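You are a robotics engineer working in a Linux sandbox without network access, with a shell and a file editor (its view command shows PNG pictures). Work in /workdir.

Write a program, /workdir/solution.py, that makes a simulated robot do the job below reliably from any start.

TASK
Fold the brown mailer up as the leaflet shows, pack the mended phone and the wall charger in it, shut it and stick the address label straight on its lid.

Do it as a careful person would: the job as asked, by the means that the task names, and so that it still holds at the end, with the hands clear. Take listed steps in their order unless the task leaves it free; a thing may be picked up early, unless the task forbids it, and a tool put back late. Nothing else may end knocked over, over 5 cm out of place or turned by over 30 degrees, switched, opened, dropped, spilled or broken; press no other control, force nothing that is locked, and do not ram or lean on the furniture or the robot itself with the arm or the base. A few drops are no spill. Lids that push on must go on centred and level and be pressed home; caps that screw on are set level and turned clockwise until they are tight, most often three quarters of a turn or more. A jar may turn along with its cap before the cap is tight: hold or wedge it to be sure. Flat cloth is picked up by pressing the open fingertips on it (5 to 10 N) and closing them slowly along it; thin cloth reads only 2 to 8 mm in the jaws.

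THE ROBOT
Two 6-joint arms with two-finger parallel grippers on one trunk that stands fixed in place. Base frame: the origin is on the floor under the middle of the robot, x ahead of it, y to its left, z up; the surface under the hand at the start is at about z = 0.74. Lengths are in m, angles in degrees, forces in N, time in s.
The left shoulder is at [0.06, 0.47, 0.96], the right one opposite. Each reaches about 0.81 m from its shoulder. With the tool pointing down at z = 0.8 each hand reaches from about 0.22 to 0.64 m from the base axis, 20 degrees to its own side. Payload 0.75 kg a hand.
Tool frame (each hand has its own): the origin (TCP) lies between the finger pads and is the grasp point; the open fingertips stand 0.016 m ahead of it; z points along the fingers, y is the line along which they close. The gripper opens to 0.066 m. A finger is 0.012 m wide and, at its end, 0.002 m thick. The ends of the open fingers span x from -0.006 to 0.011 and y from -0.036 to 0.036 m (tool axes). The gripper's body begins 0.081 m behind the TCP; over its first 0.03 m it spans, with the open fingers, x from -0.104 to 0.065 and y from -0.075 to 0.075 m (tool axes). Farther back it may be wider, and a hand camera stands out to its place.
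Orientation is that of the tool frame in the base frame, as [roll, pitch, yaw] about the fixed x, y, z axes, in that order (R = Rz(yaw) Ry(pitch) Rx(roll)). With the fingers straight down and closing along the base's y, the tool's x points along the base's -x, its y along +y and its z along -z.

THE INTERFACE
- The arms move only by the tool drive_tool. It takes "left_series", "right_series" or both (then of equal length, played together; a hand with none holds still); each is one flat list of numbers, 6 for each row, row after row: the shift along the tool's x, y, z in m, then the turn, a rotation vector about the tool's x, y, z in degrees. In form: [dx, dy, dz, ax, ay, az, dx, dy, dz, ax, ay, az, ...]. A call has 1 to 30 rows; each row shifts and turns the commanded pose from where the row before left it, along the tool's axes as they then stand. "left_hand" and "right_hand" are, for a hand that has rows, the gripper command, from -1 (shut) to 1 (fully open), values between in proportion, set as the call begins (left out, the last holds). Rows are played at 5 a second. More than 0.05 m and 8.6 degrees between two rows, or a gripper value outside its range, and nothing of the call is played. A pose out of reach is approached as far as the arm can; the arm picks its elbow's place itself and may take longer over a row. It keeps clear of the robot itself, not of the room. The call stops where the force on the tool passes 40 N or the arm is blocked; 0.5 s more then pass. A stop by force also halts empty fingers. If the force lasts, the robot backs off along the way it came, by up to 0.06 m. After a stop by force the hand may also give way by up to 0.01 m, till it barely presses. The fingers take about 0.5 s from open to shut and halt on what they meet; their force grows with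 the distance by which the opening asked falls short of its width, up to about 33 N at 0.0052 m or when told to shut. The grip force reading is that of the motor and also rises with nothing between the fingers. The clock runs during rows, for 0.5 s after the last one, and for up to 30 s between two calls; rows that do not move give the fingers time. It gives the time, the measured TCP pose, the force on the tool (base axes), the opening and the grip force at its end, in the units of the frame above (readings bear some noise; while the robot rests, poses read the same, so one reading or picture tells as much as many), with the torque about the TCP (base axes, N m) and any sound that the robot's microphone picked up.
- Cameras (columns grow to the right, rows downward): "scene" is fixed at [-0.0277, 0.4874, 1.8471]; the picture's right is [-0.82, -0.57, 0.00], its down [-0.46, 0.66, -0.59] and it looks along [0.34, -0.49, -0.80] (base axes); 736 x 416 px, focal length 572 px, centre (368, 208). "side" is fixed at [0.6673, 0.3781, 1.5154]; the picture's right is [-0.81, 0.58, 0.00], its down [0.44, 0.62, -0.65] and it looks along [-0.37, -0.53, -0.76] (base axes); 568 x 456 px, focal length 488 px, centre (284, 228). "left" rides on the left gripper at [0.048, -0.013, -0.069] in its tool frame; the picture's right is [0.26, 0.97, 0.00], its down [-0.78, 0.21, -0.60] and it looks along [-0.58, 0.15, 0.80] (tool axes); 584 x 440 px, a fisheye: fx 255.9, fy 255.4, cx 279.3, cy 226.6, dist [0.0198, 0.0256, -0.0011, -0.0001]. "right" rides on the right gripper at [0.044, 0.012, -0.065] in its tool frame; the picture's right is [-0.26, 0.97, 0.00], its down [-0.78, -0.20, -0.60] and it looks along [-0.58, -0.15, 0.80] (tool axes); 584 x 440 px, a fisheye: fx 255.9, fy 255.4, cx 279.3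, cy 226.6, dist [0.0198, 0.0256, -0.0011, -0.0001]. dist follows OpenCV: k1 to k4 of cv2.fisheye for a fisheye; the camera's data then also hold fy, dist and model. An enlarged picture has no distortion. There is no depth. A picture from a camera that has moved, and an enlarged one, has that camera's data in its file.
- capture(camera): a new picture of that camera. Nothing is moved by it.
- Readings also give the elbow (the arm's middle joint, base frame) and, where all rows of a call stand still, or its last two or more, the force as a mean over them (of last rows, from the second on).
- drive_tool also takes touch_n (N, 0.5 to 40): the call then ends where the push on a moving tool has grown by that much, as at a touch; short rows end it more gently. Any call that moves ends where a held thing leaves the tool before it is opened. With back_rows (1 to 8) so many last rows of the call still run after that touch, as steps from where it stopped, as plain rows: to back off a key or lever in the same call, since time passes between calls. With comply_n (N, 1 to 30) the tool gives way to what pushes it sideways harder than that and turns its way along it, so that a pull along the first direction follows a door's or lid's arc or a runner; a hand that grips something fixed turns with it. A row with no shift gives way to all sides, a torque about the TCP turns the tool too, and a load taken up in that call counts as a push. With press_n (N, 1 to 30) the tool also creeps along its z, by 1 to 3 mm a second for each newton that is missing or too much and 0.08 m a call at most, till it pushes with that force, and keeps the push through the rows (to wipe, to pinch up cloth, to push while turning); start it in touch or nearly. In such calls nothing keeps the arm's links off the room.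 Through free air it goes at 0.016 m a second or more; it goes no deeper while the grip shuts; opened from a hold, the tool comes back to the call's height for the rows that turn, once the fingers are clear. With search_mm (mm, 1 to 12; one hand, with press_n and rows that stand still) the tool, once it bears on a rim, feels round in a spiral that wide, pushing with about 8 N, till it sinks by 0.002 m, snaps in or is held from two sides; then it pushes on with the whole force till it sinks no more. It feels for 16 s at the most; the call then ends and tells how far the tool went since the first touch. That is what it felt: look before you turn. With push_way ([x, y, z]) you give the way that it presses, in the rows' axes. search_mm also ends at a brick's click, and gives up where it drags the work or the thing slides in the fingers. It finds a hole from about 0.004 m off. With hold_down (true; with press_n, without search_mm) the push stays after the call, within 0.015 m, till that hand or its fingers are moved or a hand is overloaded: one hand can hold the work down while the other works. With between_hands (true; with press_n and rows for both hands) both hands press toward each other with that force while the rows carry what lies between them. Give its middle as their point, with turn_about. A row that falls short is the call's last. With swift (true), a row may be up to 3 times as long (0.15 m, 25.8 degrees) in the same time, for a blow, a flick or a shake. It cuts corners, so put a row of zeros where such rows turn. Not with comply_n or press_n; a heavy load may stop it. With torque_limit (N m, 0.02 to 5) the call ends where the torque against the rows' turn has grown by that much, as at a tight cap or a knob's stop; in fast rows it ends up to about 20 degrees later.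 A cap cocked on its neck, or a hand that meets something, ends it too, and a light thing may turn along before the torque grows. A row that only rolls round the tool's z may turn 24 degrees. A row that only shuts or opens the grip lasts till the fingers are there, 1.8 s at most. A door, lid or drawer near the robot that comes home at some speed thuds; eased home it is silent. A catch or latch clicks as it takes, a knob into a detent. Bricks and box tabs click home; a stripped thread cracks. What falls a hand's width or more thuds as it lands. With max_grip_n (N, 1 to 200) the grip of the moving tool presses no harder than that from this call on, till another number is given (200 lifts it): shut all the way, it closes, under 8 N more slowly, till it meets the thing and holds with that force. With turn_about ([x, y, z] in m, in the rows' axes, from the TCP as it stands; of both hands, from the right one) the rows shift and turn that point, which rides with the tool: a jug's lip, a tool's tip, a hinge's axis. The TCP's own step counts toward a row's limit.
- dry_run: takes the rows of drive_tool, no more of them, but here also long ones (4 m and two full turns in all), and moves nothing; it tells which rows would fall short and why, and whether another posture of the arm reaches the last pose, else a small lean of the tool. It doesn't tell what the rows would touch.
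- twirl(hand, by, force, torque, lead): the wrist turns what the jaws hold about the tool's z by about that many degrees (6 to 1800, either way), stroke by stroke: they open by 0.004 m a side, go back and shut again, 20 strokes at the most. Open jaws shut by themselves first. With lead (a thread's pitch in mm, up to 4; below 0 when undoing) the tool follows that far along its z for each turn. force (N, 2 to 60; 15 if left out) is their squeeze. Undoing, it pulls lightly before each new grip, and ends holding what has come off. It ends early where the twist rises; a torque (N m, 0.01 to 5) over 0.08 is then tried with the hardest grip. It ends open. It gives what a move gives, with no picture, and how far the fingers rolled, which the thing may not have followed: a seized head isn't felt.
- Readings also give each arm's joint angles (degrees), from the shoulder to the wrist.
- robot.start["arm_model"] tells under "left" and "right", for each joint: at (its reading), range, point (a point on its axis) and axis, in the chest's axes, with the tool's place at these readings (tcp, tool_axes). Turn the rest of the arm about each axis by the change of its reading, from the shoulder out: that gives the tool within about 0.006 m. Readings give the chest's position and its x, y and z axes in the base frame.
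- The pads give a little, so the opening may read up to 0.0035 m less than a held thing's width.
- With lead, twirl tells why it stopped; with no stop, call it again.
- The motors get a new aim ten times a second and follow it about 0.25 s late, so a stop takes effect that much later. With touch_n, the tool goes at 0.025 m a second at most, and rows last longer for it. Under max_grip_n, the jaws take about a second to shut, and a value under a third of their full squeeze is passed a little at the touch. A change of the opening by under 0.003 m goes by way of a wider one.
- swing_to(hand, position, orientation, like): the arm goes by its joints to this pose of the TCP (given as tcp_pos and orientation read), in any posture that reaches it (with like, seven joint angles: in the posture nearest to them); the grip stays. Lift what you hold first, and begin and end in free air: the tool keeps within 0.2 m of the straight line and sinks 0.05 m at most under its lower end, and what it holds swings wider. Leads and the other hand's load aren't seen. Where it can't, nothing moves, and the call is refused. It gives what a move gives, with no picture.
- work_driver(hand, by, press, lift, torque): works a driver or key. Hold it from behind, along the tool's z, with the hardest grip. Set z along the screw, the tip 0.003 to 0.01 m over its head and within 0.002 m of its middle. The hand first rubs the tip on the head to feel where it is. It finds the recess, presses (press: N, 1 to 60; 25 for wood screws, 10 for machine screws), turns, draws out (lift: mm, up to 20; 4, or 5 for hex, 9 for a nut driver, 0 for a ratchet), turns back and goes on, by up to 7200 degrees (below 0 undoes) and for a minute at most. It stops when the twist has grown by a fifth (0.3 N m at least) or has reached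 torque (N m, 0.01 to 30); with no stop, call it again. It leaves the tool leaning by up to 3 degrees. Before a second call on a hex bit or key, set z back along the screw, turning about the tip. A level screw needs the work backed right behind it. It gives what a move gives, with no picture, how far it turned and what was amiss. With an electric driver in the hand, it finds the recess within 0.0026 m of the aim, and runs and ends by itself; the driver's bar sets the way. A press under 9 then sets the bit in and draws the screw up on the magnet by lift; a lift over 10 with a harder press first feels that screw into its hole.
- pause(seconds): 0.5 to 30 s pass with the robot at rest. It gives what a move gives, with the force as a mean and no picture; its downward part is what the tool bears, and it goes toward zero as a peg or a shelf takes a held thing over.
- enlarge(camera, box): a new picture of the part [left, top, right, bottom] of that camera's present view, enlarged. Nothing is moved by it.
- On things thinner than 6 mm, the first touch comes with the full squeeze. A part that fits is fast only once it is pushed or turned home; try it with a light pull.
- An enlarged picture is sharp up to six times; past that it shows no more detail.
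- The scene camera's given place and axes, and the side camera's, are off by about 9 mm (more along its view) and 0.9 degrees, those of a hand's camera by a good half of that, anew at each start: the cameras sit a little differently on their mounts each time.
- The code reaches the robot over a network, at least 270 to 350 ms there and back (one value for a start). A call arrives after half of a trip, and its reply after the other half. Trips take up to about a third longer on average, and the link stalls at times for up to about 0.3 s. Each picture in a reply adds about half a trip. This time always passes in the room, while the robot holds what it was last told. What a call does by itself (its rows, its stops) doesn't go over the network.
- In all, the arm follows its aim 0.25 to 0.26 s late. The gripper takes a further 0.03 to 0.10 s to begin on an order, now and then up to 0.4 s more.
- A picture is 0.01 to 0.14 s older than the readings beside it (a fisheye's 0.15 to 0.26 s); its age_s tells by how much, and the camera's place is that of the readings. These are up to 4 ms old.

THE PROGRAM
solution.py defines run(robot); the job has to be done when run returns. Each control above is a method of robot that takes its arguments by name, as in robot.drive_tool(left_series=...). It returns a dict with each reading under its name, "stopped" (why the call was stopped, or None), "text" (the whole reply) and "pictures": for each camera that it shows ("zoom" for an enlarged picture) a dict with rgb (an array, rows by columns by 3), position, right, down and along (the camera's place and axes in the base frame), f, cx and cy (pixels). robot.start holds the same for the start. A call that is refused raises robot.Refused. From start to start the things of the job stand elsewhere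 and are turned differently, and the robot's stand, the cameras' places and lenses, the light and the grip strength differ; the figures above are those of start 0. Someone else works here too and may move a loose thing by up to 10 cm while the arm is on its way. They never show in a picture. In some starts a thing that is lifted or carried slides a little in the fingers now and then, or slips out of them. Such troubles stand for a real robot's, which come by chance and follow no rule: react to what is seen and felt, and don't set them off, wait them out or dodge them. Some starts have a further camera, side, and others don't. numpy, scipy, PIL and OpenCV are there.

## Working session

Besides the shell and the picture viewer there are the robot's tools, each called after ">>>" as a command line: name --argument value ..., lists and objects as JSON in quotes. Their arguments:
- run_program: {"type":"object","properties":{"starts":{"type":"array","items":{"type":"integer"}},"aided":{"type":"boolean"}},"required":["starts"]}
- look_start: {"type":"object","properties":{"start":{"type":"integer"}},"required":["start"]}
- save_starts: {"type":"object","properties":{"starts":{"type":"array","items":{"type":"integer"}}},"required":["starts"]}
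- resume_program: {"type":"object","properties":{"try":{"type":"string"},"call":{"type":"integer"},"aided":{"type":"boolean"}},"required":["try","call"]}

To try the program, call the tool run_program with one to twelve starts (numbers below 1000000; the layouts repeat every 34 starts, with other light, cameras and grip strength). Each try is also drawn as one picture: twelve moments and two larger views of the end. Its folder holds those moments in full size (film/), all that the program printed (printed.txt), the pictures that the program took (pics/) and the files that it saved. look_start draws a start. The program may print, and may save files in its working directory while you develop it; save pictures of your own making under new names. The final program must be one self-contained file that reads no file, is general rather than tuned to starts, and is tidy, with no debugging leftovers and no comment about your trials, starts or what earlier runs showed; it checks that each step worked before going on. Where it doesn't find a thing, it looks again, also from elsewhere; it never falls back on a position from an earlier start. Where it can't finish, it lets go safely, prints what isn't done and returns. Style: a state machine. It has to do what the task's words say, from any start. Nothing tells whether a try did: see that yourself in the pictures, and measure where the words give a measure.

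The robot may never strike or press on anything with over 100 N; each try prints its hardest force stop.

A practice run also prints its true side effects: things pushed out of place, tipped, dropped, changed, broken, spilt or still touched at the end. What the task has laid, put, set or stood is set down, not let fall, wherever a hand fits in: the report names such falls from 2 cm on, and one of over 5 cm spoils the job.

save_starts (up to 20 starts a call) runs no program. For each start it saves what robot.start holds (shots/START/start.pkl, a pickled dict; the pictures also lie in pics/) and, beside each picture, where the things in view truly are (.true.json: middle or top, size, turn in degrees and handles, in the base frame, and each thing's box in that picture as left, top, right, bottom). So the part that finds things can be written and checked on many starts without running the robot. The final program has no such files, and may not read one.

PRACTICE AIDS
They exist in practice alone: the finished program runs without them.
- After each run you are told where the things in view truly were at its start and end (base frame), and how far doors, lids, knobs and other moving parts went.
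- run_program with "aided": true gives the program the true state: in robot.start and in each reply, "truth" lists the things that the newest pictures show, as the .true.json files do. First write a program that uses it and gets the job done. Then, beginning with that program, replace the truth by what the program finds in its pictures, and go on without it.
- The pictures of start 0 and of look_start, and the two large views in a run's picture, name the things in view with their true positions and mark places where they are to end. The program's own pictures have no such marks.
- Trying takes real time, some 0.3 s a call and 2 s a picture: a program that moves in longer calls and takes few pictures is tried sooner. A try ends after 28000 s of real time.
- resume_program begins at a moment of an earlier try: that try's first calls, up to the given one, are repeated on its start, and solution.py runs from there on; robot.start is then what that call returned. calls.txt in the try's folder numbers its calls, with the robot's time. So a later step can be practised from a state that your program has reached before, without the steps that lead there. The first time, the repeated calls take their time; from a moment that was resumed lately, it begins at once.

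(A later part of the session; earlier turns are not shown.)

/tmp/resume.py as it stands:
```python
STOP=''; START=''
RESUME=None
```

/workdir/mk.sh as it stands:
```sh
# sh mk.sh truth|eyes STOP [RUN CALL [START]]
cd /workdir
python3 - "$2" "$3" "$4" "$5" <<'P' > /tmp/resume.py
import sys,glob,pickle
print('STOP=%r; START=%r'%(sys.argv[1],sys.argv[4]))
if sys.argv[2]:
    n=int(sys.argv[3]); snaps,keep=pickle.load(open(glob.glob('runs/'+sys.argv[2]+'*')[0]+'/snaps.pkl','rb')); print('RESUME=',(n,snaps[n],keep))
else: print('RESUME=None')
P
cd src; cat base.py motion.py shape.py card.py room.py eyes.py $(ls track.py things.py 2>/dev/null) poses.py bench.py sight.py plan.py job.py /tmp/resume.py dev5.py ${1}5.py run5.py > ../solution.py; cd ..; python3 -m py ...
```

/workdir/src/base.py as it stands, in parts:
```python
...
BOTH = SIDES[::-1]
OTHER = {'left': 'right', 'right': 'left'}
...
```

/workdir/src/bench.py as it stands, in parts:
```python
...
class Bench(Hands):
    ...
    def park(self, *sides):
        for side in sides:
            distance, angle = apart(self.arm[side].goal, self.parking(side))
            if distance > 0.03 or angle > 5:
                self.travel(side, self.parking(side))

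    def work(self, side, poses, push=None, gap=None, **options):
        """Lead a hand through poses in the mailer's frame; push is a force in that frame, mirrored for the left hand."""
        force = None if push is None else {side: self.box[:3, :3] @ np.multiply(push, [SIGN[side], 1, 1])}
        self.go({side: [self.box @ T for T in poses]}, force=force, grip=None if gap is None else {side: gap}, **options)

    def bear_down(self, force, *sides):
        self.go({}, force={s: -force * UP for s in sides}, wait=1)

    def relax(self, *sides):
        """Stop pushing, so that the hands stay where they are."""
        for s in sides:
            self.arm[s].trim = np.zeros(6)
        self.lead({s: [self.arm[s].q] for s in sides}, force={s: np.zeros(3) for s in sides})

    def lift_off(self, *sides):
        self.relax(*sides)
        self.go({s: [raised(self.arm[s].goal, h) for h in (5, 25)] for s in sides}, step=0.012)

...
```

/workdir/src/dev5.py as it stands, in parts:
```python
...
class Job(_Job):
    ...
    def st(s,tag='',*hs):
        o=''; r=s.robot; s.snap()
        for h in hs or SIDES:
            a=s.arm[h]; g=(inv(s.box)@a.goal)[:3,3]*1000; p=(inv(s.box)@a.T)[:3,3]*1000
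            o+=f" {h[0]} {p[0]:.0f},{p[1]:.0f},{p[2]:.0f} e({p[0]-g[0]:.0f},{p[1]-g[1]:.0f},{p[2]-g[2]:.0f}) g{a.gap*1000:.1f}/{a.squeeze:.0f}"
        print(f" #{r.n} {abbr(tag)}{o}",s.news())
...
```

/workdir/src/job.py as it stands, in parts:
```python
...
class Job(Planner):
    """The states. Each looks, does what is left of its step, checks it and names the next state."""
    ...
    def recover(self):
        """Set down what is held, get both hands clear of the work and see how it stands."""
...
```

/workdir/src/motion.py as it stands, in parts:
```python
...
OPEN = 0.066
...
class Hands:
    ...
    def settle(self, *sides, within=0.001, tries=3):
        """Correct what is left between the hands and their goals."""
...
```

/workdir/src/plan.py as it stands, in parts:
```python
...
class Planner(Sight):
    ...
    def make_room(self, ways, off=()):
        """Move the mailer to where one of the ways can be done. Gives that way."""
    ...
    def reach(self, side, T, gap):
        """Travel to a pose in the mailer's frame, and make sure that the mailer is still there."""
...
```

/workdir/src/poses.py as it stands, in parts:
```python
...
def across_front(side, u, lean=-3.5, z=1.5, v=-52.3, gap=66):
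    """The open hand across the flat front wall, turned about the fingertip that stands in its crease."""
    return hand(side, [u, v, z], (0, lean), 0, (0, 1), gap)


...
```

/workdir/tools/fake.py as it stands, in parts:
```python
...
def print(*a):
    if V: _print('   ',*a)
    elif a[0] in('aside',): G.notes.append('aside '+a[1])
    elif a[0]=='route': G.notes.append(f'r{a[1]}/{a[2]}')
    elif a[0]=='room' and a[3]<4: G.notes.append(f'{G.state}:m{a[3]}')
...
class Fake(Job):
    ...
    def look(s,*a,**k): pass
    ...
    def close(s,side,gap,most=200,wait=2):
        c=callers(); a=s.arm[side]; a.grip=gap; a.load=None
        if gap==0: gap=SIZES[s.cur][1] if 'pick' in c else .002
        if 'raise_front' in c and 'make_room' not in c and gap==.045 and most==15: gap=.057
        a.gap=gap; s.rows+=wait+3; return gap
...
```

View /workdir/start0/pics/000_scene.png

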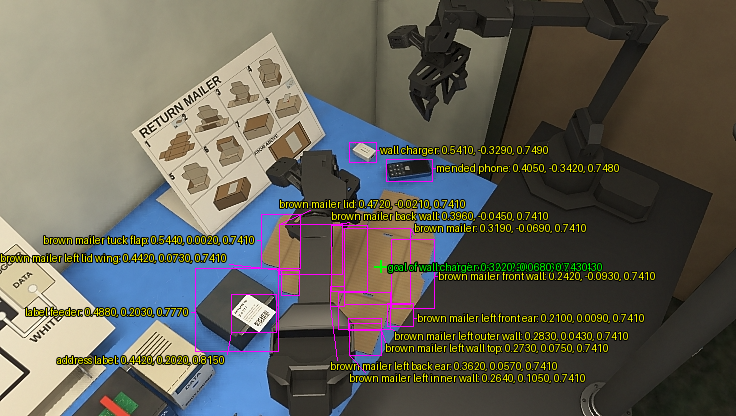

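```bash
cd /workdir
sed -i 's#plan.py job.py /tmp/resume.py#plan.py job.py ${EXP:+../$EXP} /tmp/resume.py#' mk.sh
cat > exp/slit.py <<'E'

def _slit(self):
    self.look('front')
    side, u = self.make_room({(s, u): [(s, across_front(s, u, a), OPEN) for a in (-3.5, 25, 53)] for u in (97, -97) for s in BOTH})
    arm = self.arm[side]
    at = lambda *args, **more: across_front(side, u, *args, **more)
    self.park(OTHER[side])
    for S, tilt, N in ((200, -2, 15), (20, -2, 15), (200, 0, 15), (20, 0, 10), (200, -3.5, 15), (20, -3.5, 15)):
        print('VARIANT', S, tilt, N)
        try:
            self.look()
            self.reach(side, at(tilt, z=18, v=-50.5), OPEN)
            self.work(side, [at(tilt, z=7, v=-50.5)], step=0.004)
            self.settle(side)
            self.work(side, [at(tilt, v=-50.5)], step=0.003)
            self.bear_down(N, side)
            self.st('landed', side)
            self.close(side, 0.042, S, wait=7)
            gap = arm.gap * 1000
            self.st('squeezed', side)
            v = -50.5 - (66 - gap) / 2
            self.work(side, [at(a, v=v, gap=gap) for a in (4, 10)], sliding=True)
            self.st('10', side)
            self.work(side, [at(a, v=v, gap=gap) for a in (15, 20)], sliding=True)
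            self.st('20', side)
            self.work(side, [at(a, v=v, gap=gap) for a in (14, 7, tilt)], sliding=True)
            self.relax(side)
            self.close(side, OPEN)
            self.lift_off(side)
        except Trouble as e:
            print('trouble', e)
            self.recover()
    raise SystemExit
Job.raise_front = _slit
E
EXP=exp/slit.py sh mk.sh truth ''
```

```text
(no output)
```

>>> run_program --starts '[9,22,25,12]' --aided true

```text
start 9: the program ran to its end; ended at 371 s after 257 calls; force stops 0; side effects: rp mailer right front ear is still touched; rp mailer right side is still touched; picture: runs/073_start9/film.png
truly, at the start (base frame, m): brown mailer middle [0.317, -0.05, 0.741], turned -101.0 degrees; mended phone middle [0.291, -0.351, 0.748], turned 130.0 degrees; brown mailer inside top [0.321, -0.051, 0.743], turned -101.0 degrees; wall charger middle [0.452, -0.292, 0.749], turned 128.0 degrees; address label middle [0.407, 0.222, 0.815], turned -101.0 degrees; brown mailer left front ear middle [0.26, 0.071, 0.741], turned to -0.0 degrees (shut 90.0, open 0.0); brown mailer left outer wall middle [0.34, 0.066, 0.741], turned to -0.0 degrees (shut 90.0, open 0.0); brown mailer front wall middle [0.238, -0.035, 0.741], turned to 0.0 degrees (shut 90.0, open 0.0); brown mailer left wall top middle [0.347, 0.098, 0.741], turned to -0.0 degrees (shut 90.0, open 0.0); brown mailer left inner wall middle [0.353, 0.129, 0.741], turned to -0.0 degrees (shut 90.0, open 0.0); brown mailer right inner wall middle [0.282, -0.23, 0.741], turned to -0.0 degrees (shut 90.0, open 0.0); brown mailer left back ear middle [0.416, 0.04, 0.741], turned to 0.0 degrees (shut 90.0, open 0.0); brown mailer back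 wall middle [0.397, -0.066, 0.741], turned to -0.0 degrees (shut 90.0, open 0.0); brown mailer right back ear middle [0.374, -0.171, 0.741], turned to 0.0 degrees (shut 90.0, open 0.0); brown mailer right lid wing middle [0.456, -0.178, 0.741], turned to 0.0 degrees (shut 90.0, open 0.0); brown mailer right wall top middle [0.288, -0.198, 0.741], turned to -0.0 degrees (shut 90.0, open 0.0)
truly, at the end (base frame, m): brown mailer middle [0.333, -0.079, 0.763], turned -58.0 degrees; mended phone middle [0.291, -0.351, 0.748], turned 130.0 degrees; brown mailer inside top [0.336, -0.077, 0.765], turned -58.0 degrees; wall charger middle [0.458, -0.296, 0.749], turned 124.0 degrees; address label middle [0.407, 0.222, 0.815], turned -101.0 degrees; brown mailer right front ear middle [0.322, -0.212, 0.774], turned to -2.4 degrees (shut 90.0, open 0.0); brown mailer front wall middle [0.265, -0.121, 0.773], turned to 6.0 degrees (shut 90.0, open 0.0); brown mailer right outer wall middle [0.395, -0.179, 0.765], turned to -1.4 degrees (shut 90.0, open 0.0); brown mailer right wall top middle [0.412, -0.207, 0.765], turned to -0.4 degrees (shut 90.0, open 0.0); brown mailer right inner wall middle [0.429, -0.234, 0.765], turned to -0.2 degrees (shut 90.0, open 0.0); brown mailer right back ear middle [0.457, -0.129, 0.759], turned to 0.3 degrees (shut 90.0, open 0.0); brown mailer left inner wall middle [0.237, 0.076, 0.761], turned to 0.1 degrees (shut 90.0, open 0.0); brown mailer left back ear middle [0.344, 0.054, 0.755], turned to 1.0 degrees (shut 90.0, open 0.0); brown mailer back wall middle [0.402, -0.036, 0.757], turned to 0.0 degrees (shut 90.0, open 0.0); brown mailer left wall top middle [0.253, 0.049, 0.761], turned to 0.2 degrees (shut 90.0, open 0.0);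 brown mailer left front ear middle [0.209, -0.029, 0.771], turned to 0.8 degrees (shut 90.0, open 0.0)
truly, parts that move: brown mailer left front ear turns from 90 (shut) to 0 (open) degrees: -0 at the start, -0 to 0.8 on the way, 0.8 at the end; brown mailer left outer wall turns from 90 (shut) to 0 (open) degrees: -0 at the start, -0 to -0 on the way, 0 at the end; brown mailer front wall turns from 90 (shut) to 0 (open) degrees: 0 at the start, 0 to 27 on the way, 6 at the end; brown mailer left wall top turns from 90 (shut) to 0 (open) degrees: -0 at the start, -0 to 0.2 on the way, 0.2 at the end; brown mailer left inner wall turns from 90 (shut) to 0 (open) degrees: -0 at the start, -0 to 0.1 on the way, 0.1 at the end; brown mailer right inner wall turns from 90 (shut) to 0 (open) degrees: -0 at the start, -0.2 to -0 on the way, -0.2 at the end; brown mailer left back ear turns from 90 (shut) to 0 (open) degrees: 0 at the start, -0.1 to 1 on the way, 1 at the end; brown mailer back wall turns from 90 (shut) to 0 (open) degrees: -0 at the start, -0.1 to 0.2 on the way, 0 at the end

start 22: the program ran to its end; ended at 376 s after 267 calls; force stops 0; side effects: rp mailer left front ear is still touched; rp mailer left side is still touched; picture: runs/073_start22/film.png
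truly, at the start (base frame, m): brown mailer middle [0.286, 0.028, 0.741], turned -82.0 degrees; mended phone middle [0.325, -0.262, 0.748], turned -119.0 degrees; brown mailer inside top [0.29, 0.029, 0.743], turned -82.0 degrees; wall charger middle [0.53, -0.127, 0.749], turned 90.0 degrees; address label middle [0.462, 0.247, 0.815], turned -94.0 degrees; brown mailer right inner wall middle [0.312, -0.153, 0.741], turned to -0.0 degrees (shut 90.0, open 0.0); brown mailer right wall top middle [0.307, -0.121, 0.741], turned to -0.0 degrees (shut 90.0, open 0.0); brown mailer left back ear middle [0.35, 0.146, 0.741], turned to 0.0 degrees (shut 90.0, open 0.0); brown mailer right outer wall middle [0.303, -0.089, 0.741], turned to -0.0 degrees (shut 90.0, open 0.0); brown mailer left outer wall middle [0.27, 0.145, 0.741], turned to -0.0 degrees (shut 90.0, open 0.0); brown mailer back wall middle [0.366, 0.04, 0.741], turned to -0.0 degrees (shut 90.0, open 0.0); brown mailer left wall top middle [0.265, 0.178, 0.741], turned to -0.0 degrees (shut 90.0, open 0.0); brown mailer left lid wing middle [0.431, 0.148, 0.741], turned to 0.0 degrees (shut 90.0, open 0.0); brown mailer right back ear middle [0.38, -0.067, 0.741], turned to 0.0 degrees (shut 90.0, open 0.0); brown mailer right front ear middle [0.222, -0.089, 0.741], turned to -0.0 degrees (shut 90.0, open 0.0); brown mailer left inner wall middle [0.261, 0.209, 0.741], turned to -0.0 degrees (shut 90.0, open 0.0)
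truly, at the end (base frame, m): brown mailer middle [0.327, 0.015, 0.763], turned -124.0 degrees; mended phone middle [0.325, -0.262, 0.748], turned -119.0 degrees; brown mailer inside top [0.331, 0.013, 0.764], turned -124.0 degrees; wall charger middle [0.449, -0.281, 0.749], turned 180.0 degrees; address label middle [0.462, 0.247, 0.815], turned -94.0 degrees; brown mailer left front ear middle [0.322, 0.148, 0.775], turned to -3.6 degrees (shut 90.0, open 0.0); brown mailer left outer wall middle [0.393, 0.113, 0.766], turned to -2.5 degrees (shut 90.0, open 0.0); brown mailer front wall middle [0.261, 0.06, 0.773], turned to 6.7 degrees (shut 90.0, open 0.0); brown mailer left wall top middle [0.411, 0.141, 0.766], turned to -1.3 degrees (shut 90.0, open 0.0); brown mailer left inner wall middle [0.429, 0.167, 0.764], turned to -1.0 degrees (shut 90.0, open 0.0); brown mailer left back ear middle [0.453, 0.06, 0.761], turned to 0.2 degrees (shut 90.0, open 0.0); brown mailer right back ear middle [0.333, -0.118, 0.754], turned to 1.1 degrees (shut 90.0, open 0.0); brown mailer right inner wall middle [0.225, -0.136, 0.758], turned to 0.1 degrees (shut 90.0, open 0.0); brown mailer back wall middle [0.395, -0.03, 0.757], turned to 0.0 degrees (shut 90.0, open 0.0); brown mailer right wall top middle [0.243, -0.11, 0.758], turned to 0.3 degrees (shut 90.0, open 0.0); brown mailer right front ear middle [0.202, -0.03, 0.769], turned to 0.6 degrees (shut 90.0, open 0.0)
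truly, parts that move: brown mailer right inner wall turns from 90 (shut) to 0 (open) degrees: -0 at the start, -0 to 0.1 on the way, 0.1 at the end; brown mailer right wall top turns from 90 (shut) to 0 (open) degrees: -0 at the start, -0 to 0.3 on the way, 0.3 at the end; brown mailer left back ear turns from 90 (shut) to 0 (open) degrees: 0 at the start, 0 to 0.2 on the way, 0.2 at the end; brown mailer right outer wall turns from 90 (shut) to 0 (open) degrees: -0 at the start, -0 to -0 on the way, 0 at the end; brown mailer left outer wall turns from 90 (shut) to 0 (open) degrees: -0 at the start, -2.8 to 0.6 on the way, -2.5 at the end; brown mailer back wall turns from 90 (shut) to 0 (open) degrees: -0 at the start, -0.2 to 0.3 on the way, 0 at the end; brown mailer left wall top turns from 90 (shut) to 0 (open) degrees: -0 at the start, -2.2 to 2.9 on the way, -1.3 at the end; brown mailer left lid wing turns from 90 (shut) to 0 (open) degrees: 0 at the start, 0 to 0 on the way, 0 at the end

start 25: the program ran to its end; ended at 374 s after 268 calls; force stops 1, the hardest at 42 N; side effects: none; picture: runs/073_start25/film.png
truly, at the start (base frame, m): brown mailer middle [0.326, 0.076, 0.741], turned -74.0 degrees; mended phone middle [0.239, -0.21, 0.748], turned -55.0 degrees; brown mailer inside top [0.33, 0.077, 0.743], turned -74.0 degrees; wall charger middle [0.514, -0.084, 0.749], turned -16.0 degrees; address label middle [0.391, 0.346, 0.815], turned -95.0 degrees; brown mailer right wall top middle [0.368, -0.069, 0.741], turned to -0.0 degrees (shut 90.0, open 0.0); brown mailer right inner wall middle [0.377, -0.1, 0.741], turned to -0.0 degrees (shut 90.0, open 0.0); brown mailer right outer wall middle [0.359, -0.038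, 0.741], turned to -0.0 degrees (shut 90.0, open 0.0); brown mailer right front ear middle [0.28, -0.05, 0.741], turned to -0.0 degrees (shut 90.0, open 0.0); brown mailer right back ear middle [0.432, -0.005, 0.741], turned to 0.0 degrees (shut 90.0, open 0.0); label feeder middle [0.437, 0.342, 0.777], turned -95.0 degrees; brown mailer front wall middle [0.248, 0.053, 0.741], turned to 0.0 degrees (shut 90.0, open 0.0); brown mailer left back ear middle [0.372, 0.201, 0.742], turned to 0.0 degrees (shut 90.0, open 0.0); brown mailer left lid wing middle [0.452, 0.215, 0.742], turned to 0.0 degrees (shut 90.0, open 0.0); brown mailer left wall top middle [0.283, 0.22, 0.742], turned to -0.0 degrees (shut 90.0, open 0.0); brown mailer left inner wall middle [0.274, 0.251, 0.742], turned to -0.0 degrees (shut 90.0, open 0.0)
truly, at the end (base frame, m): brown mailer middle [0.419, 0.217, 0.795], turned -55.0 degrees; mended phone middle [0.239, -0.21, 0.748], turned -55.0 degrees; brown mailer inside top [0.422, 0.218, 0.797], turned -55.0 degrees; wall charger middle [0.323, -0.282, 0.749], turned -180.0 degrees; address label middle [0.391, 0.346, 0.815], turned -95.0 degrees; brown mailer left wall top middle [0.334, 0.336, 0.83], turned to 0.3 degrees (shut 90.0, open 0.0); brown mailer left inner wall middle [0.316, 0.362, 0.837], turned to 0.0 degrees (shut 90.0, open 0.0); brown mailer left outer wall middle [0.353, 0.31, 0.823], turned to -1.2 degrees (shut 90.0, open 0.0); brown mailer left front ear middle [0.293, 0.259, 0.809], turned to -0.4 degrees (shut 90.0, open 0.0); brown mailer left back ear middle [0.424, 0.344, 0.837], turned to 0.6 degrees (shut 90.0, open 0.0); brown mailer front wall middle [0.353, 0.173, 0.783], turned to 7.7 degrees (shut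 90.0, open 0.0); label feeder middle [0.437, 0.342, 0.777], turned -95.0 degrees; brown mailer back wall middle [0.486, 0.26, 0.811], turned to -0.0 degrees (shut 90.0, open 0.0); brown mailer left lid wing middle [0.496, 0.38, 0.85], turned to 0.9 degrees (shut 90.0, open 0.0); black plug middle [0.211, 0.422, 0.746], turned 180.0 degrees; white plug middle [0.266, 0.457, 0.744], turned 180.0 degrees
truly, parts that move: brown mailer right wall top turns from 90 (shut) to 0 (open) degrees: -0 at the start, -0 to 0.2 on the way, 0.1 at the end; brown mailer right inner wall turns from 90 (shut) to 0 (open) degrees: -0 at the start, -0 to 1.6 on the way, 1.6 at the end; brown mailer right outer wall turns from 90 (shut) to 0 (open) degrees: -0 at the start, -0 to -0 on the way, 0 at the end; brown mailer right front ear turns from 90 (shut) to 0 (open) degrees: -0 at the start, -1 to 0.4 on the way, -1 at the end; brown mailer right back ear turns from 90 (shut) to 0 (open) degrees: 0 at the start, -0.2 to 0.8 on the way, 0.8 at the end; brown mailer front wall turns from 90 (shut) to 0 (open) degrees: 0 at the start, 0 to 23.4 on the way, 7.7 at the end; brown mailer left back ear turns from 90 (shut) to 0 (open) degrees: 0 at the start, 0 to 0.7 on the way, 0.6 at the end; brown mailer left lid wing turns from 90 (shut) to 0 (open) degrees: 0 at the start, 0 to 0.9 on the way, 0.9 at the end

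start 12: the program ran to its end; ended at 289 s after 211 calls; force stops 0; side effects: rp mailer right front ear is still touched; rp mailer right side is still touched; picture: runs/073_start12/film.png
truly, at the start (base frame, m): brown mailer middle [0.332, -0.066, 0.741], turned -85.0 degrees; mended phone middle [0.288, -0.341, 0.748], turned -37.0 degrees; brown mailer inside top [0.336, -0.066, 0.743], turned -85.0 degrees; wall charger middle [0.555, -0.262, 0.749], turned -54.0 degrees; address label middle [0.515, 0.187, 0.815], turned -56.0 degrees; brown mailer left outer wall middle [0.321, 0.051, 0.741], turned to -0.0 degrees (shut 90.0, open 0.0); brown mailer left wall top middle [0.318, 0.084, 0.741], turned to -0.0 degrees (shut 90.0, open 0.0); brown mailer left back ear middle [0.401, 0.048, 0.741], turned to 0.0 degrees (shut 90.0, open 0.0); brown mailer left inner wall middle [0.315, 0.116, 0.741], turned to -0.0 degrees (shut 90.0, open 0.0); brown mailer left front ear middle [0.243, 0.034, 0.741], turned to -0.0 degrees (shut 90.0, open 0.0); brown mailer left lid wing middle [0.483, 0.046, 0.741], turned to 0.0 degrees (shut 90.0, open 0.0); brown mailer back wall middle [0.412, -0.059, 0.741], turned to -0.0 degrees (shut 90.0, open 0.0); brown mailer front wall middle [0.251, -0.073, 0.741], turned to 0.0 degrees (shut 90.0, open 0.0); brown mailer right inner wall middle [0.348, -0.248, 0.741], turned to -0.0 degrees (shut 90.0, open 0.0); brown mailer right wall top middle [0.345, -0.217, 0.741], turned to -0.0 degrees (shut 90.0, open 0.0); brown mailer right outer wall middle [0.342, -0.184, 0.741], turned to -0.0 degrees (shut 90.0, open 0.0)
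truly, at the end (base frame, m): brown mailer middle [0.36, -0.082, 0.762], turned -76.0 degrees; mended phone middle [0.288, -0.341, 0.748], turned -37.0 degrees; brown mailer inside top [0.364, -0.08, 0.763], turned -76.0 degrees; wall charger middle [0.555, -0.262, 0.749], turned -54.0 degrees; address label middle [0.515, 0.187, 0.815], turned -56.0 degrees; brown mailer right front ear middle [0.309, -0.204, 0.774], turned to -3.6 degrees (shut 90.0, open 0.0); brown mailer right outer wall middle [0.388, -0.196, 0.766], turned to -2.8 degrees (shut 90.0, open 0.0); brown mailer front wall middle [0.282, -0.1, 0.771], turned to 6.4 degrees (shut 90.0, open 0.0); brown mailer right wall top middle [0.396, -0.228, 0.765], turned to 0.4 degrees (shut 90.0, open 0.0); brown mailer right inner wall middle [0.404, -0.259, 0.765], turned to 0.0 degrees (shut 90.0, open 0.0); brown mailer right back ear middle [0.463, -0.167, 0.761], turned to 0.2 degrees (shut 90.0, open 0.0); brown mailer left inner wall middle [0.317, 0.096, 0.755], turned to 0.0 degrees (shut 90.0, open 0.0); brown mailer left wall top middle [0.324, 0.065, 0.756], turned to 0.2 degrees (shut 90.0, open 0.0); brown mailer back wall middle [0.439, -0.062, 0.756], turned to 0.0 degrees (shut 90.0, open 0.0); brown mailer left front ear middle [0.258, 0.004, 0.766], turned to 0.1 degrees (shut 90.0, open 0.0); brown mailer left outer wall middle [0.332, 0.033, 0.757], turned to 0.6 degrees (shut 90.0, open 0.0)
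truly, parts that move: brown mailer left outer wall turns from 90 (shut) to 0 (open) degrees: -0 at the start, -0.1 to 0.9 on the way, 0.6 at the end; brown mailer left wall top turns from 90 (shut) to 0 (open) degrees: -0 at the start, -0 to 0.2 on the way, 0.2 at the end; brown mailer left back ear turns from 90 (shut) to 0 (open) degrees: 0 at the start, 0 to 0 on the way, 0 at the end; brown mailer left inner wall turns from 90 (shut) to 0 (open) degrees: -0 at the start, -0 to -0 on the way, 0 at the end; brown mailer left front ear turns from 90 (shut) to 0 (open) degrees: -0 at the start, -0 to 0.1 on the way, 0.1 at the end; brown mailer left lid wing turns from 90 (shut) to 0 (open) degrees: 0 at the start, 0 to 0 on the way, 0 at the end; brown mailer back wall turns from 90 (shut) to 0 (open) degrees: -0 at the start, -0.1 to 0.2 on the way, 0 at the end; brown mailer front wall turns from 90 (shut) to 0 (open) degrees: 0 at the start, -0.2 to 27.5 on the way, 6.4 at the end
```

```bash
cd /workdir; for k in 9 22 25 12; do echo == $k; cat runs/073_start$k/out.txt | cut -c1-150 | sed -n '/raise_front/,$p' | grep -v landed| head -28; done
```

```text
== 9
== #58 t98 raise_front
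room ('right', 97) [300. -80. -60.] 11
  #84 look box(-3,7,-6) 
room ('right', 97) [300. -80. -60.] 11
  #106 look box(-3,4,-3) 
room ('right', 97) [300. -80. -60.] 11
  #130 look box(-3,4,-2) 
VARIANT 200 -2 15
 #144 squeezed r 97,-84,1 e(-0,-0,0) g47.4/19 
 #145 10 r 97,-82,5 e(-0,1,-0) g41.5/0 
 #146 20 r 96,-81,8 e(-1,1,-1) g40.7/0 
VARIANT 20 -2 15
 #166 squeezed r 97,-83,-1 e(-0,0,-1) g51.8/19 
 #167 10 r 97,-83,3 e(-0,0,-3) g51.7/18 box(0,-2,-0) front=10
 #168 20 r 97,-82,8 e(-0,0,-2) g51.5/19 box(0,-2,-0) front=19
VARIANT 200 0 15
  #177 look box(3,2,0,t5) front=3 Rfear=-2
  #182 look box(0,2,1,t4) 
 #187 squeezed r 97,-82,-1 e(0,1,-3) g51.7/33 box(-0,-2,0) 
 #188 10 r 97,-82,3 e(0,1,-3) g51.6/32 box(-1,-3,1) front=12
 #189 20 r 97,-81,8 e(0,1,-2) g51.6/32 box(-1,-2,1) front=21
VARIANT 20 0 10
  #198 look box(2,2,1,t4) front=4
  #203 look box(-0,3,1,t3) 
 #208 squeezed r 98,-82,-1 e(1,1,-3) g52.1/19 box(1,-2,0) 
 #209 10 r 98,-83,4 e(1,0,-2) g51.8/19 box(1,-2,0) front=14
 #210 20 r 98,-81,9 e(1,1,-2) g51.7/18 box(1,-3,1) front=23
VARIANT 200 -3.5 15
== 22
== #87 t178 raise_front
room ('left', 97) [ 300.   20. -120.] 6
  #112 look box(2,3,5) 
room ('left', 97) [ 300.   20. -120.] 6
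VARIANT 200 -2 15
 #148 squeezed l -97,-82,-0 e(-0,1,-0) g51.4/30 
 #149 10 l -98,-81,6 e(-1,2,-0) g51.4/30 box(-0,-2,-0) front=11
 #150 20 l -98,-80,10 e(-1,2,0) g51.4/30 box(1,-3,-1) front=21
VARIANT 20 -2 15
  #159 look box(-0,4,-1) front=4
 #169 squeezed l -95,-82,-1 e(2,2,-1) g51.3/20 
 #170 10 l -96,-82,3 e(1,1,-3) g51.5/20 front=12
 #171 20 l -96,-81,7 e(1,1,-3) g51.8/20 front=22
VARIANT 200 0 15
  #180 look box(-1,5,0,t4) Lfear=-2 front=4
  #185 look box(-2,-0,0,t3) Louter=-2
 #192 squeezed l -96,-82,-1 e(1,1,-3) g51.6/31 box(-3,-1,0) 
 #193 10 l -97,-82,3 e(-0,1,-3) g51.4/31 box(-1,-3,-0) front=13
 #194 20 l -97,-81,7 e(-0,1,-3) g51.9/30 box(-1,-3,-1) front=22
VARIANT 20 0 10
  #203 look box(-1,4,-0,t4) Louter=-2 Lfear=-2 front=5
  #208 look box(1,2,-0,t3) 
 #214 squeezed l -97,-83,-2 e(-0,0,-3) g52.0/19 box(-3,-3,-0) 
 #215 10 l -98,-83,3 e(-1,-0,-3) g51.6/19 box(-2,-3,-1) front=14
 #216 20 l -98,-82,8 e(-1,-0,-3) g51.5/18 box(-2,-3,-1) front=24
VARIANT 200 -3.5 15
  #225 look box(-5,2,-0,t4) Louter=-2 Lfear=-3 front=6
  #230 look box(-1,3,0,t4) 
== 25
== #83 t173 raise_front
room ('left', 97) [ 300.   60. -130.] 6
  #109 look box(-9,5,9) 
VARIANT 200 -2 15
 #125 squeezed l -97,-82,1 e(-0,1,1) g46.8/17 box(0,3,1) 
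 #126 10 l -97,-81,5 e(-0,2,-0) g41.6/0 
 #127 20 l -97,-80,9 e(-0,2,-1) g40.6/0 
VARIANT 20 -2 15
 #148 squeezed l -97,-81,1 e(0,2,0) g53.2/19 
 #149 10 l -97,-81,6 e(0,3,0) g51.5/19 front=12
 #150 20 l -97,-79,11 e(0,3,0) g51.3/18 box(1,-2,-1) front=21
VARIANT 200 0 15
  #159 look front=4
 #170 squeezed l -97,-84,-1 e(-0,-0,-2) g51.4/30 box(-1,-2,1,t1) 
 #171 10 l -97,-84,4 e(-0,-0,-2) g51.4/30 box(-1,-3,0) front=11
 #172 20 l -97,-82,8 e(-0,-0,-2) g51.5/30 box(-1,-3,-0) front=20
VARIANT 20 0 10
  #181 look box(-1,0,-1,t4) front=4 Louter=-2 Lfear=-3
  #186 look box(-0,3,-1,t3) 
 #193 squeezed l -97,-83,-1 e(0,0,-3) g52.1/19 box(0,-3,-0) 
 #194 10 l -97,-83,4 e(-0,-0,-2) g51.5/19 box(0,-3,-0) front=14
 #195 20 l -97,-82,9 e(-0,-0,-2) g51.6/18 box(1,-4,-1) front=23
VARIANT 200 -3.5 15
  #204 look box(-0,3,-0,t4) front=5 Louter=-2 Lfear=-2
  #209 look box(-0,5,-0,t4) 
  #214 STOP stopped in row 1 (left hand): the force on the tool passed its limit at 42 N (the readings
trouble stopped in row 1 (left hand): the force on the tool passed its limit at 42 N (the readings are from after the stop); the commanded pose is now
  #218 STOP stopped in row 16 (left hand): the held thing left the tool; the commanded pose is now the
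== 12
== #62 t96 raise_front
room ('right', 97) [350. -60. -80.] 16
  #85 look box(-0,-3,0) 
VARIANT 200 -2 15
 #97 squeezed r 96,-83,1 e(-1,0,0) g45.1/10 box(-0,3,-1) 
 #98 10 r 96,-81,5 e(-1,2,-0) g41.6/0 box(-0,3,-1) 
 #99 20 r 96,-80,8 e(-1,2,-1) g41.3/0 box(-0,3,-1) 
VARIANT 20 -2 15
 #118 squeezed r 97,-84,-1 e(0,-1,-1) g51.9/19 box(2,-1,-1) 
 #119 10 r 98,-84,3 e(1,-1,-3) g51.7/19 box(1,-2,-0) front=10
 #120 20 r 98,-83,8 e(1,-1,-2) g51.2/18 box(1,-2,-0) front=19
VARIANT 200 0 15
  #129 look box(5,5,-0,t5) front=3
  #134 look box(1,2,1,t3) 
 #139 squeezed r 97,-82,-1 e(0,1,-2) g51.7/33 
 #140 10 r 97,-82,3 e(0,1,-3) g51.7/32 box(0,-2,1) front=12
 #141 20 r 98,-81,8 e(1,1,-3) g51.6/32 box(-0,-3,1) front=21
VARIANT 20 0 10
  #150 look box(2,1,-0,t4) front=4 Rfear=-2
  #155 look box(1,4,1,t3) Router=-2
 #160 squeezed r 97,-81,-1 e(0,2,-3) g51.9/19 
 #161 10 r 97,-82,3 e(0,1,-3) g51.7/19 box(0,-2,1) front=14
 #162 20 r 97,-81,8 e(0,1,-2) g51.6/18 box(0,-3,1) front=23
VARIANT 200 -3.5 15
  #171 look box(5,-2,1,t4) front=5 Router=-2 Rfear=-2
  #176 look box(2,2,1,t4) 
 #183 squeezed r 97,-90,-0 e(-0,-7,0) g51.4/32 box(1,-10,0,t1) Router=-0 Rfear=-0
 #184 10 r 97,-90,4 e(-0,-7,-2) g51.2/31 box(0,-10,1) front=18
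```

```bash
cd /workdir
grep -n "def roll" -A48 old/fold.py | cut -c1-200 | head -90; cat tools/mont.py | head -30; ls runs/072_start12/pics | tail -5; ls runs/072_start12
```

```text
245:    def roll(self, s):
246-        at = lambda u, z, lean=0, gap=9: self.at(s, [u, -8, z], (lean, -6), 90, (-1, 0), gap)
247-        self.go(**{s: at(88, 100, 15, 0)})
248-        self.settle(s, within=0.002, tries=2)
249-        for u, z, lean, gap, f in ((82, 82, 12, 45, 1), (73, 72, 5, 45, 2), (69, 62, 0, 45, 4), (48, 60, 0, 49, 1.5), (47, 50, 0, 48, 1), (52, 38, 0, 42, 1),
250-                                   (58, 26, 0, 34, 1), (59, 11, 0, 32, 0)):
251-            self.go(**{s: at(u, z, lean, gap)}, grip={s: gap / 1000}, force={s: -f * UP}, step=0.008, max_grip_n=25, sliding=True)
252-        self.go(**{s: [at(90 - g, z, 0, g) for g, z in ((26, 11), (20, 13), (14, 15), (9, 17))]}, grip={s: 0}, force={s: UP}, step=0.004, max_grip_n=25, sliding=True, wait=3)
253-        self.st('closed', s)  #dev
254-        self.go(**{s: at(81, 10)}, force={s: -14 * UP}, step=0.003, sliding=True, wait=1)
255-        self.ease(s)
256-        self.close(s, 0.03)
257-        self.go(**{s: at(69, 80, 0, 30)})
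258-        top = lambda z: self.at(s, [79.5, -8, z], (0, -6), 0)
259-        self.go(**{s: top(70)}, grip={s: 0}, turn=8)
260-        self.settle(s)
261-        self.go(**{s: top(61)}, step=0.003)
262-        self.go(force={s: -9 * UP}, wait=1)
263-        self.lift_off(s)
264-        self.look()  #dev
265-        self.st('free', s)  #dev
266-
267-    def wing(self, s):
268-        at = lambda a, off=0: self.at(s, *contact('wingR', (117, 155), {'back': np.interp(a, [80, 130], [91, 84]), 'lid': np.interp(a, [70, 140], [10, -8]), 'wingR': a}, (55, np.interp(a, [60, 150
269-        self.look()
270-        a0 = 0
271-        self.travel(s, backed(at(a0, 34), 50), 0)
272-        self.go(**{s: at(a0, 34)}, step=0.015)
273-        self.settle(s, within=0.002)
274-        kept = dict(self.folds)  #dev
275-        for a in (20, 45, 70, 100, 130, 160, 172):
276-            self.go(**{s: [at(x) for x in np.linspace(a0, a, 4)]}, force={s: -1.6 * self.way(s, sind(a), cosd(a))}, step=0.012)
277-            a0 = a
278-            self.look()  #dev
279-            self.st('wing', s)  #dev
280-            self.folds = dict(kept)  #dev
281-        self.go(**{s: [at(a) for a in (150, 130, 110, 95, 85)] + [backed(at(85), 60)]}, force={s: np.zeros(3)}, step=0.012)
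282-        self.look()  #dev
283-        self.st('rest', s)  #dev
284-
285-    def wings(self):
286-        self.wing('left')
287-        self.let_go('right')
288-        self.park('right')
289-        self.look()
290-        self.hold('left', 20, 12)
291-        self.shift("left", .33, -.03, -90)
292-        self.go(force={'left': -8 * UP}, wait=1)
293-        self.wing('right')
import sys,pickle,cv2,numpy as np,glob
def lastrun(k=-1): return sorted(glob.glob('/workdir/runs/*'))[k]
def pics(d):
    log=pickle.load(open(d+'/log.pkl','rb'))
    return [(tag,c,p,r) for tag,r,*_ in log[0 if len(sys.argv)>6 else 1:] for c,p in r.get("pictures",{}).items() if tag!="look" or len(sys.argv)>6]
def montage(ims,cols,w=640,h=None,out='/workdir/view/a.png',tags=None):
    h=h or int(max(w*i.shape[0]/i.shape[1] for i in ims)); cells=[]
    for k,i in enumerate(ims):
        s=min(w/i.shape[1],h/i.shape[0]); j=cv2.resize(i,None,fx=s,fy=s,interpolation=cv2.INTER_AREA if s<1 else cv2.INTER_CUBIC)
        c=np.zeros((h,w,3),np.uint8); c[:min(h,j.shape[0]),:min(w,j.shape[1])]=j[:h,:w]
        if tags: cv2.putText(c,str(tags[k]),(4,18),0,0.55,(255,255,0),2)
        cells.append(c)
    while len(cells)%cols: cells.append(cells[0]*0)
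    cv2.imwrite(out,np.vstack([np.hstack(cells[i:i+cols]) for i in range(0,len(cells),cols)])[:,:,::-1])
if __name__=='__main__':
    d=lastrun() if sys.argv[1]=='-' else glob.glob('/workdir/runs/'+sys.argv[1]+'*')[0]
    P=pics(d)
    idx=np.arange(len(P)); idx=eval('idx['+sys.argv[2]+']'); cols=int(sys.argv[3]); w=int(sys.argv[4]) if len(sys.argv)>4 else 520
    gam=float(sys.argv[5]) if len(sys.argv)>5 else 0.8
    montage([(255*(P[i][2]['rgb']/255)**gam).astype(np.uint8) for i in idx],cols,w,tags=[f'{i} {P[i][0]}' for i in idx]); print(len(P))
567_left.png
568_right.json
568_right.png
569_zoom.json
569_zoom.png
calls.txt
film
film.png
log.pkl
out.txt
pics
printed.txt
snaps.pkl
solution.py
```

```bash
cd /workdir; cat tools/env.py; cat src/sight.py; sed -n 1,60p src/eyes.py
```

```text
import sys,pickle,glob,json,time; RESUME=None
import os
for f in ('base','motion','shape','card','room','eyes','poses','bench','sight','plan','job'):
    if os.path.exists(f'/workdir/src/{f}.py'): exec(compile(open(f'/workdir/src/{f}.py').read(),f,'exec'))
np.set_printoptions(precision=3,suppress=True,linewidth=170)
def things(k):
    out={}
    for f in glob.glob(f'/workdir/shots/{k%34}/pics/*.true.json'):
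        for t in json.load(open(f))['things']: out[t['name']]=t
    return out
def start(k): return pickle.load(open(f'/workdir/shots/{k}/start.pkl','rb'))
def sheet(ims,cols,w,path='/workdir/view/a.png'):
    ims=[np.ascontiguousarray(np.clip(i,0,255).astype(np.uint8)) for i in ims]; ims=[cv2.cvtColor(i,cv2.COLOR_GRAY2RGB) if i.ndim==2 else i for i in ims]
    ims=[cv2.resize(i,(w,int(w*i.shape[0]/i.shape[1])),interpolation=cv2.INTER_AREA) for i in ims]; h=max(i.shape[0] for i in ims)
    ims=[np.pad(i,((0,h-i.shape[0]),(0,0),(0,0))) for i in ims]; ims+=[ims[0]*0]*(-len(ims)%cols)
    cv2.imwrite(path,np.vstack([np.hstack(ims[i:i+cols]) for i in range(0,len(ims),cols)])[...,::-1])
def tag(im,t): im=np.ascontiguousarray(np.clip(im,0,255).astype(np.uint8)); cv2.putText(im,str(t),(3,18),0,.6,(255,255,0),2); return im
def load_tour(d,noside=False):
    class R: start=pickle.load(open(d+'/start.pkl','rb'))
    if noside: R.start['pictures'].pop('side',None)
    g=Job(R); g.box=find_blank([g.picture(n,x) for n,x in g.cameras.items()])[1]; P=[]
    for n,q,balls,data in pickle.load(open(d+'/tour.pkl','rb')):
        if noside and n=='side': continue
        p=Picture(data,g.eye(n,q),balls); p.name,p.q,p.raw=n,q,data['rgb']; P.append(p)
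    return g,P
def overlay(p,box,folds,reach=3,scale=1):
    im=cv2.resize(p.raw,None,fx=scale,fy=scale,interpolation=cv2.INTER_CUBIC).astype(np.float32); im[...,1]+=40*(1-cv2.resize(p.clear,None,fx=scale,fy=scale)); im=np.clip(im,0,255).astype(np.uint8)
    X,*_=edges_in_view(folds,apply(inv(box),p.T[:3,3]))
    for q in p.pixels(apply(box,X)): cv2.circle(im,tuple(((q.clip(-9,3000)+.5)*scale).astype(int)),1,(255,0,0),-1)
    return im
TOURS={int(d.split('start')[1]):d for d in glob.glob('/workdir/runs/071_*')}

def cal(k):
    g,P=load_tour(TOURS[k]); box,mount,arms=pickle.load(open(TOURS[k]+'/cal.pkl','rb'))
    g.box,g.mount=box,mount
    for s,(o,b) in arms.items(): g.arm[s].offset,g.arm[s].base=o,b
    for p in P: p.T=g.eye(p.name,p.q)
    return g,P

# ---------------------------------------------------------------- seeing

# Hand poses from which a hand's camera looks at the blank: tip (mm), lean, spin.
VIEWS = (((260, 60, 190), (0, -15), -90), ((150, 10, 150), (45, 0), -90), ((110, 130, 160), (30, -30), -90),
         ((0, 70, 150), (40, -15), -140), ((70, 90, 150), (20, 5), 180), ((130, 60, 210), (5, -20), 185),
         ((120, 30, 150), (10, 10), -90), ((40, 30, 160), (20, -25), -20), ((110, 50, 150), (10, -5), 35),
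         ((60, 40, 220), (25, -10), -60))
# How far off joints, arm base, hand camera and fixed camera may be.
ARM_DOUBT = np.r_[np.radians([1.5, 1, 1, 3, 2, 4]), [0.003] * 3, np.radians([0.4] * 3), [0.005] * 3, np.radians([0.5] * 3)]
CAMERA_DOUBT = np.r_[0.008, 0.008, 0.015, np.radians([0.9] * 3)]


class Sight(Bench):
    """Finds the true places of cameras, hands and things."""

    def __init__(self, robot):
        super().__init__(robot)
        self.cameras = robot.start['pictures']
        self.fixed = [name for name in self.cameras if name not in SIDES]
        self.nominal = {name: camera_pose(data) for name, data in self.cameras.items()}
        for side, arm in self.arm.items():
            self.nominal[side] = inv(arm.measured @ TIP) @ self.nominal[side]
        self.mount, self.trusted = dict(self.nominal), []

    def eye(self, name, q=None):
        return self.arm[name].true(q) @ self.mount[name] if name in SIDES else self.mount[name]

    def picture(self, name, data):
        q = self.arm[name].q if name in SIDES else None
        picture = Picture(data, self.eye(name, q), np.vstack([STAND_BALLS] + [arm.balls() for arm in self.arm.values()]))
        picture.name, picture.q = name, q
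        return picture

    def capture(self, name):
        return self.picture(name, self.robot.capture(camera=name)['pictures'][name])

    def close_up(self, name, X):
        """A fixed camera's enlarged picture of these points."""
        whole = self.picture(name, self.cameras[name])
        px, size = whole.pixels(X), np.array(whole.clear.shape[::-1])
        half = size / 2 * np.clip(((np.ptp(px, axis=0) + 30) / size).max(), 0.25, 0.9)
        middle = np.clip((px.min(0) + px.max(0)) / 2, half, size - half)
        box = np.r_[middle - half, middle + half].astype(int).tolist()
        return self.picture(name, self.robot.enlarge(camera=name, box=box)['pictures']['zoom'])

    def share_in_view(self, name, X):
        picture = self.picture(name, self.cameras[name])
        return picture.at(picture.clear, X).mean()

    def tour(self):
        """Pictures of the blank and its surroundings from all cameras, with the hands high above the table."""
        frame = on_table(np.clip(self.box[0, 3], 0.29, 0.33), np.clip(self.box[1, 3], -0.12, 0.08), -90)
        card, pictures, best = card_points(self.box, {}), [], dict.fromkeys(self.fixed, -1)
        self.park(*SIDES)
        for side in SIDES:
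            for T in [frame @ hand(side, *view) for view in VIEWS] + [self.parking(side)]:
                if self.arm[side].ease(T[None])[0] > 3:
                    self.travel(side, T, OPEN)
                    pictures.append(self.capture(side))
                for name in self.fixed:
                    share = self.share_in_view(name, card)
                    if share > best[name] + 0.2:
                        best[name] = share
                        pictures += [self.capture(name), self.close_up(name, card)]
        return pictures

    def adjust(self, x):
        """Take these corrections for the blank, the arms and the cameras."""
        self.box = on_table(*x[:3])
        for (side, arm), d in zip(self.arm.items(), x[3:39].reshape(2, 18) * ARM_DOUBT):
            shoulder = pose(arm.chain.points[1])
            arm.offset, arm.base = d[:6], shoulder @ nudge(d[6:12]) @ inv(shoulder)
            self.mount[side] = self.nominal[side] @ nudge(d[12:])
        for name, d in zip(self.fixed, x[39:].reshape(-1, 6) * CAMERA_DOUBT):
            self.mount[name] = self.nominal[name] @ nudge(d)

    def calibrate(self, pictures):
        """Find the corrections under which all pictures show the blank in one place. Gives how many of a hand's do, at least."""
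        x = np.r_[where(self.box), np.zeros(36 + 6 * len(self.fixed))]
        self.adjust(x)
        for p in pictures:
            turn_to_blank(p, self.box)
        for reaches in ((14, 10, 7, 5, 3, 3), (7, 5, 3, 3), (4, 3, 3)):
            fits = []
            for p in pictures:
                H, count = fit_to_blank(p, self.box, reaches)
                doubt = 4 * np.linalg.inv(H) + np.diag(np.repeat([0.0003, 0.001], 3) ** 2)
                if count > 40:
                    fits.append((p, inv(self.box) @ p.T, np.linalg.inv(np.linalg.cholesky(doubt))))

            def misfits(x):
                self.adjust(x)
                return np.array([W @ deviation(self.box @ T, self.eye(p.name, p.q)) for p, T, W in fits]).reshape(-1, 6)

            def residuals(x):
                r = misfits(x)
                return np.r_[(r / (1 + np.sum(r * r, 1, keepdims=True) / 25) ** 0.4).ravel(), x[3:]]
            x = least_squares(residuals, x, x_scale=np.r_[0.003, 0.003, 0.5, np.ones(len(x) - 3)], max_nfev=25).x
            agree = np.linalg.norm(misfits(x), axis=1) < 8
            for p in pictures:
                p.T = self.eye(p.name, p.q)
        sound = Counter(fit[0].name for ok, fit in zip(agree, fits) if ok)
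        self.trusted = [name for name in self.fixed if sound[name]]
        return min(sound[side] for side in SIDES)

    def pictures_of(self, X, hands=SIDES):
        """Pictures from these hands' cameras, and from the fixed ones that have the points in view."""
        return [self.capture(side) for side in hands] + [self.close_up(c, X) for c in self.trusted if self.share_in_view(c, X) > 0.25]

# ---------------------------------------------------------------- pictures

def camera_pose(data):
    return pose(data['position'], squared_up(np.column_stack([data['right'], data['down'], data['along']])))


class Picture:
    """A picture, the pose of its camera, and where in it card, bare table and the robot are."""

    def __init__(self, data, T, balls):
        self.T, self.balls = T, balls
        self.f, self.centre = np.array([data['f'], data.get('fy', data['f'])]), np.array([data['cx'], data['cy']]) - 0.5
        self.dist = np.array(data['dist']) if data.get('model') == 'fisheye' else None
        self.rgb = cv2.GaussianBlur(data['rgb'].astype(np.float32), (0, 0), 0.8)
        red, blue = self.rgb[..., 0], self.rgb[..., 2]
        self.warmth = (red - blue) / (red + blue + 20)
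        bluish = (self.warmth < -0.2) & (blue > 55)
        self.table = np.float32(bluish & (blue > 0.55 * np.median(blue[bluish] if bluish.any() else 0)))
        self.kind = np.float32((self.warmth > 0.13) & (red > 40)) - bluish
        self.mask_robot()

    def mask_robot(self):
        self.clear = np.ones(self.rgb.shape[:2], np.float32)
        C = apply(inv(self.T), self.balls[:, :3])
        far = np.linalg.norm(C, axis=1)
        shown = (C[:, 2] > 0.3 * far) & (far > 2.5 * self.balls[:, 3])
        size = self.balls[:, 3] * self.f[0] / (far if self.dist is not None else np.maximum(C[:, 2], 0.01))
        for px, r in zip(self.pixels(self.balls[shown, :3]), size[shown]):
            cv2.circle(self.clear, (int(px[0]), int(px[1])), int(r) + 1, 0, -1)
        if self.dist is not None:
            rows, columns = np.indices(self.clear.shape)
            self.clear[np.hypot(columns - self.centre[0], rows - self.centre[1]) > 1.06 * self.f[0]] = 0

    def pixels(self, X):
        C = (X - self.T[:3, 3]) @ self.T[:3, :3]
        if self.dist is None:
            return C[..., :2] / np.maximum(C[..., 2:], 1e-3) * self.f + self.centre
        r = np.linalg.norm(C[..., :2], axis=-1, keepdims=True) + 1e-9
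        angle = np.minimum(np.arctan2(r, C[..., 2:]), 1.6)
        return C[..., :2] / r * angle * np.polyval([*self.dist[::-1], 1], angle ** 2) * self.f + self.centre

    def read(self, image, px):
        """An image's values at these pixels; zero outside it."""
        flat = np.float32(px).reshape(-1, 2)
        padded = np.vstack([flat, np.zeros((1000 - len(flat) % 1000, 2), np.float32)]).reshape(-1, 1000, 2)
        values = cv2.remap(image, padded, None, cv2.INTER_LINEAR)
        return values.reshape(-1, *image.shape[2:])[:len(flat)].reshape(px.shape[:-1] + image.shape[2:])

    def at(self, image, X):
        px = self.pixels(X)
        return (self.read(image, px).T * self.read(self.clear, px).T).T


def from_above(pictures, images, height):
    """The images of all pictures as a map of the plane at this height, and how many show each place."""
    X = grid(MAP_X, MAP_Y, [TABLE + height])
    total = sum(p.at(image, X) for p, image in zip(pictures, images))
    count = sum(p.at(p.clear, X) for p in pictures)
    return (np.float32(v).reshape(len(MAP_X), len(MAP_Y)) for v in (total / np.maximum(count, 1), count))
```

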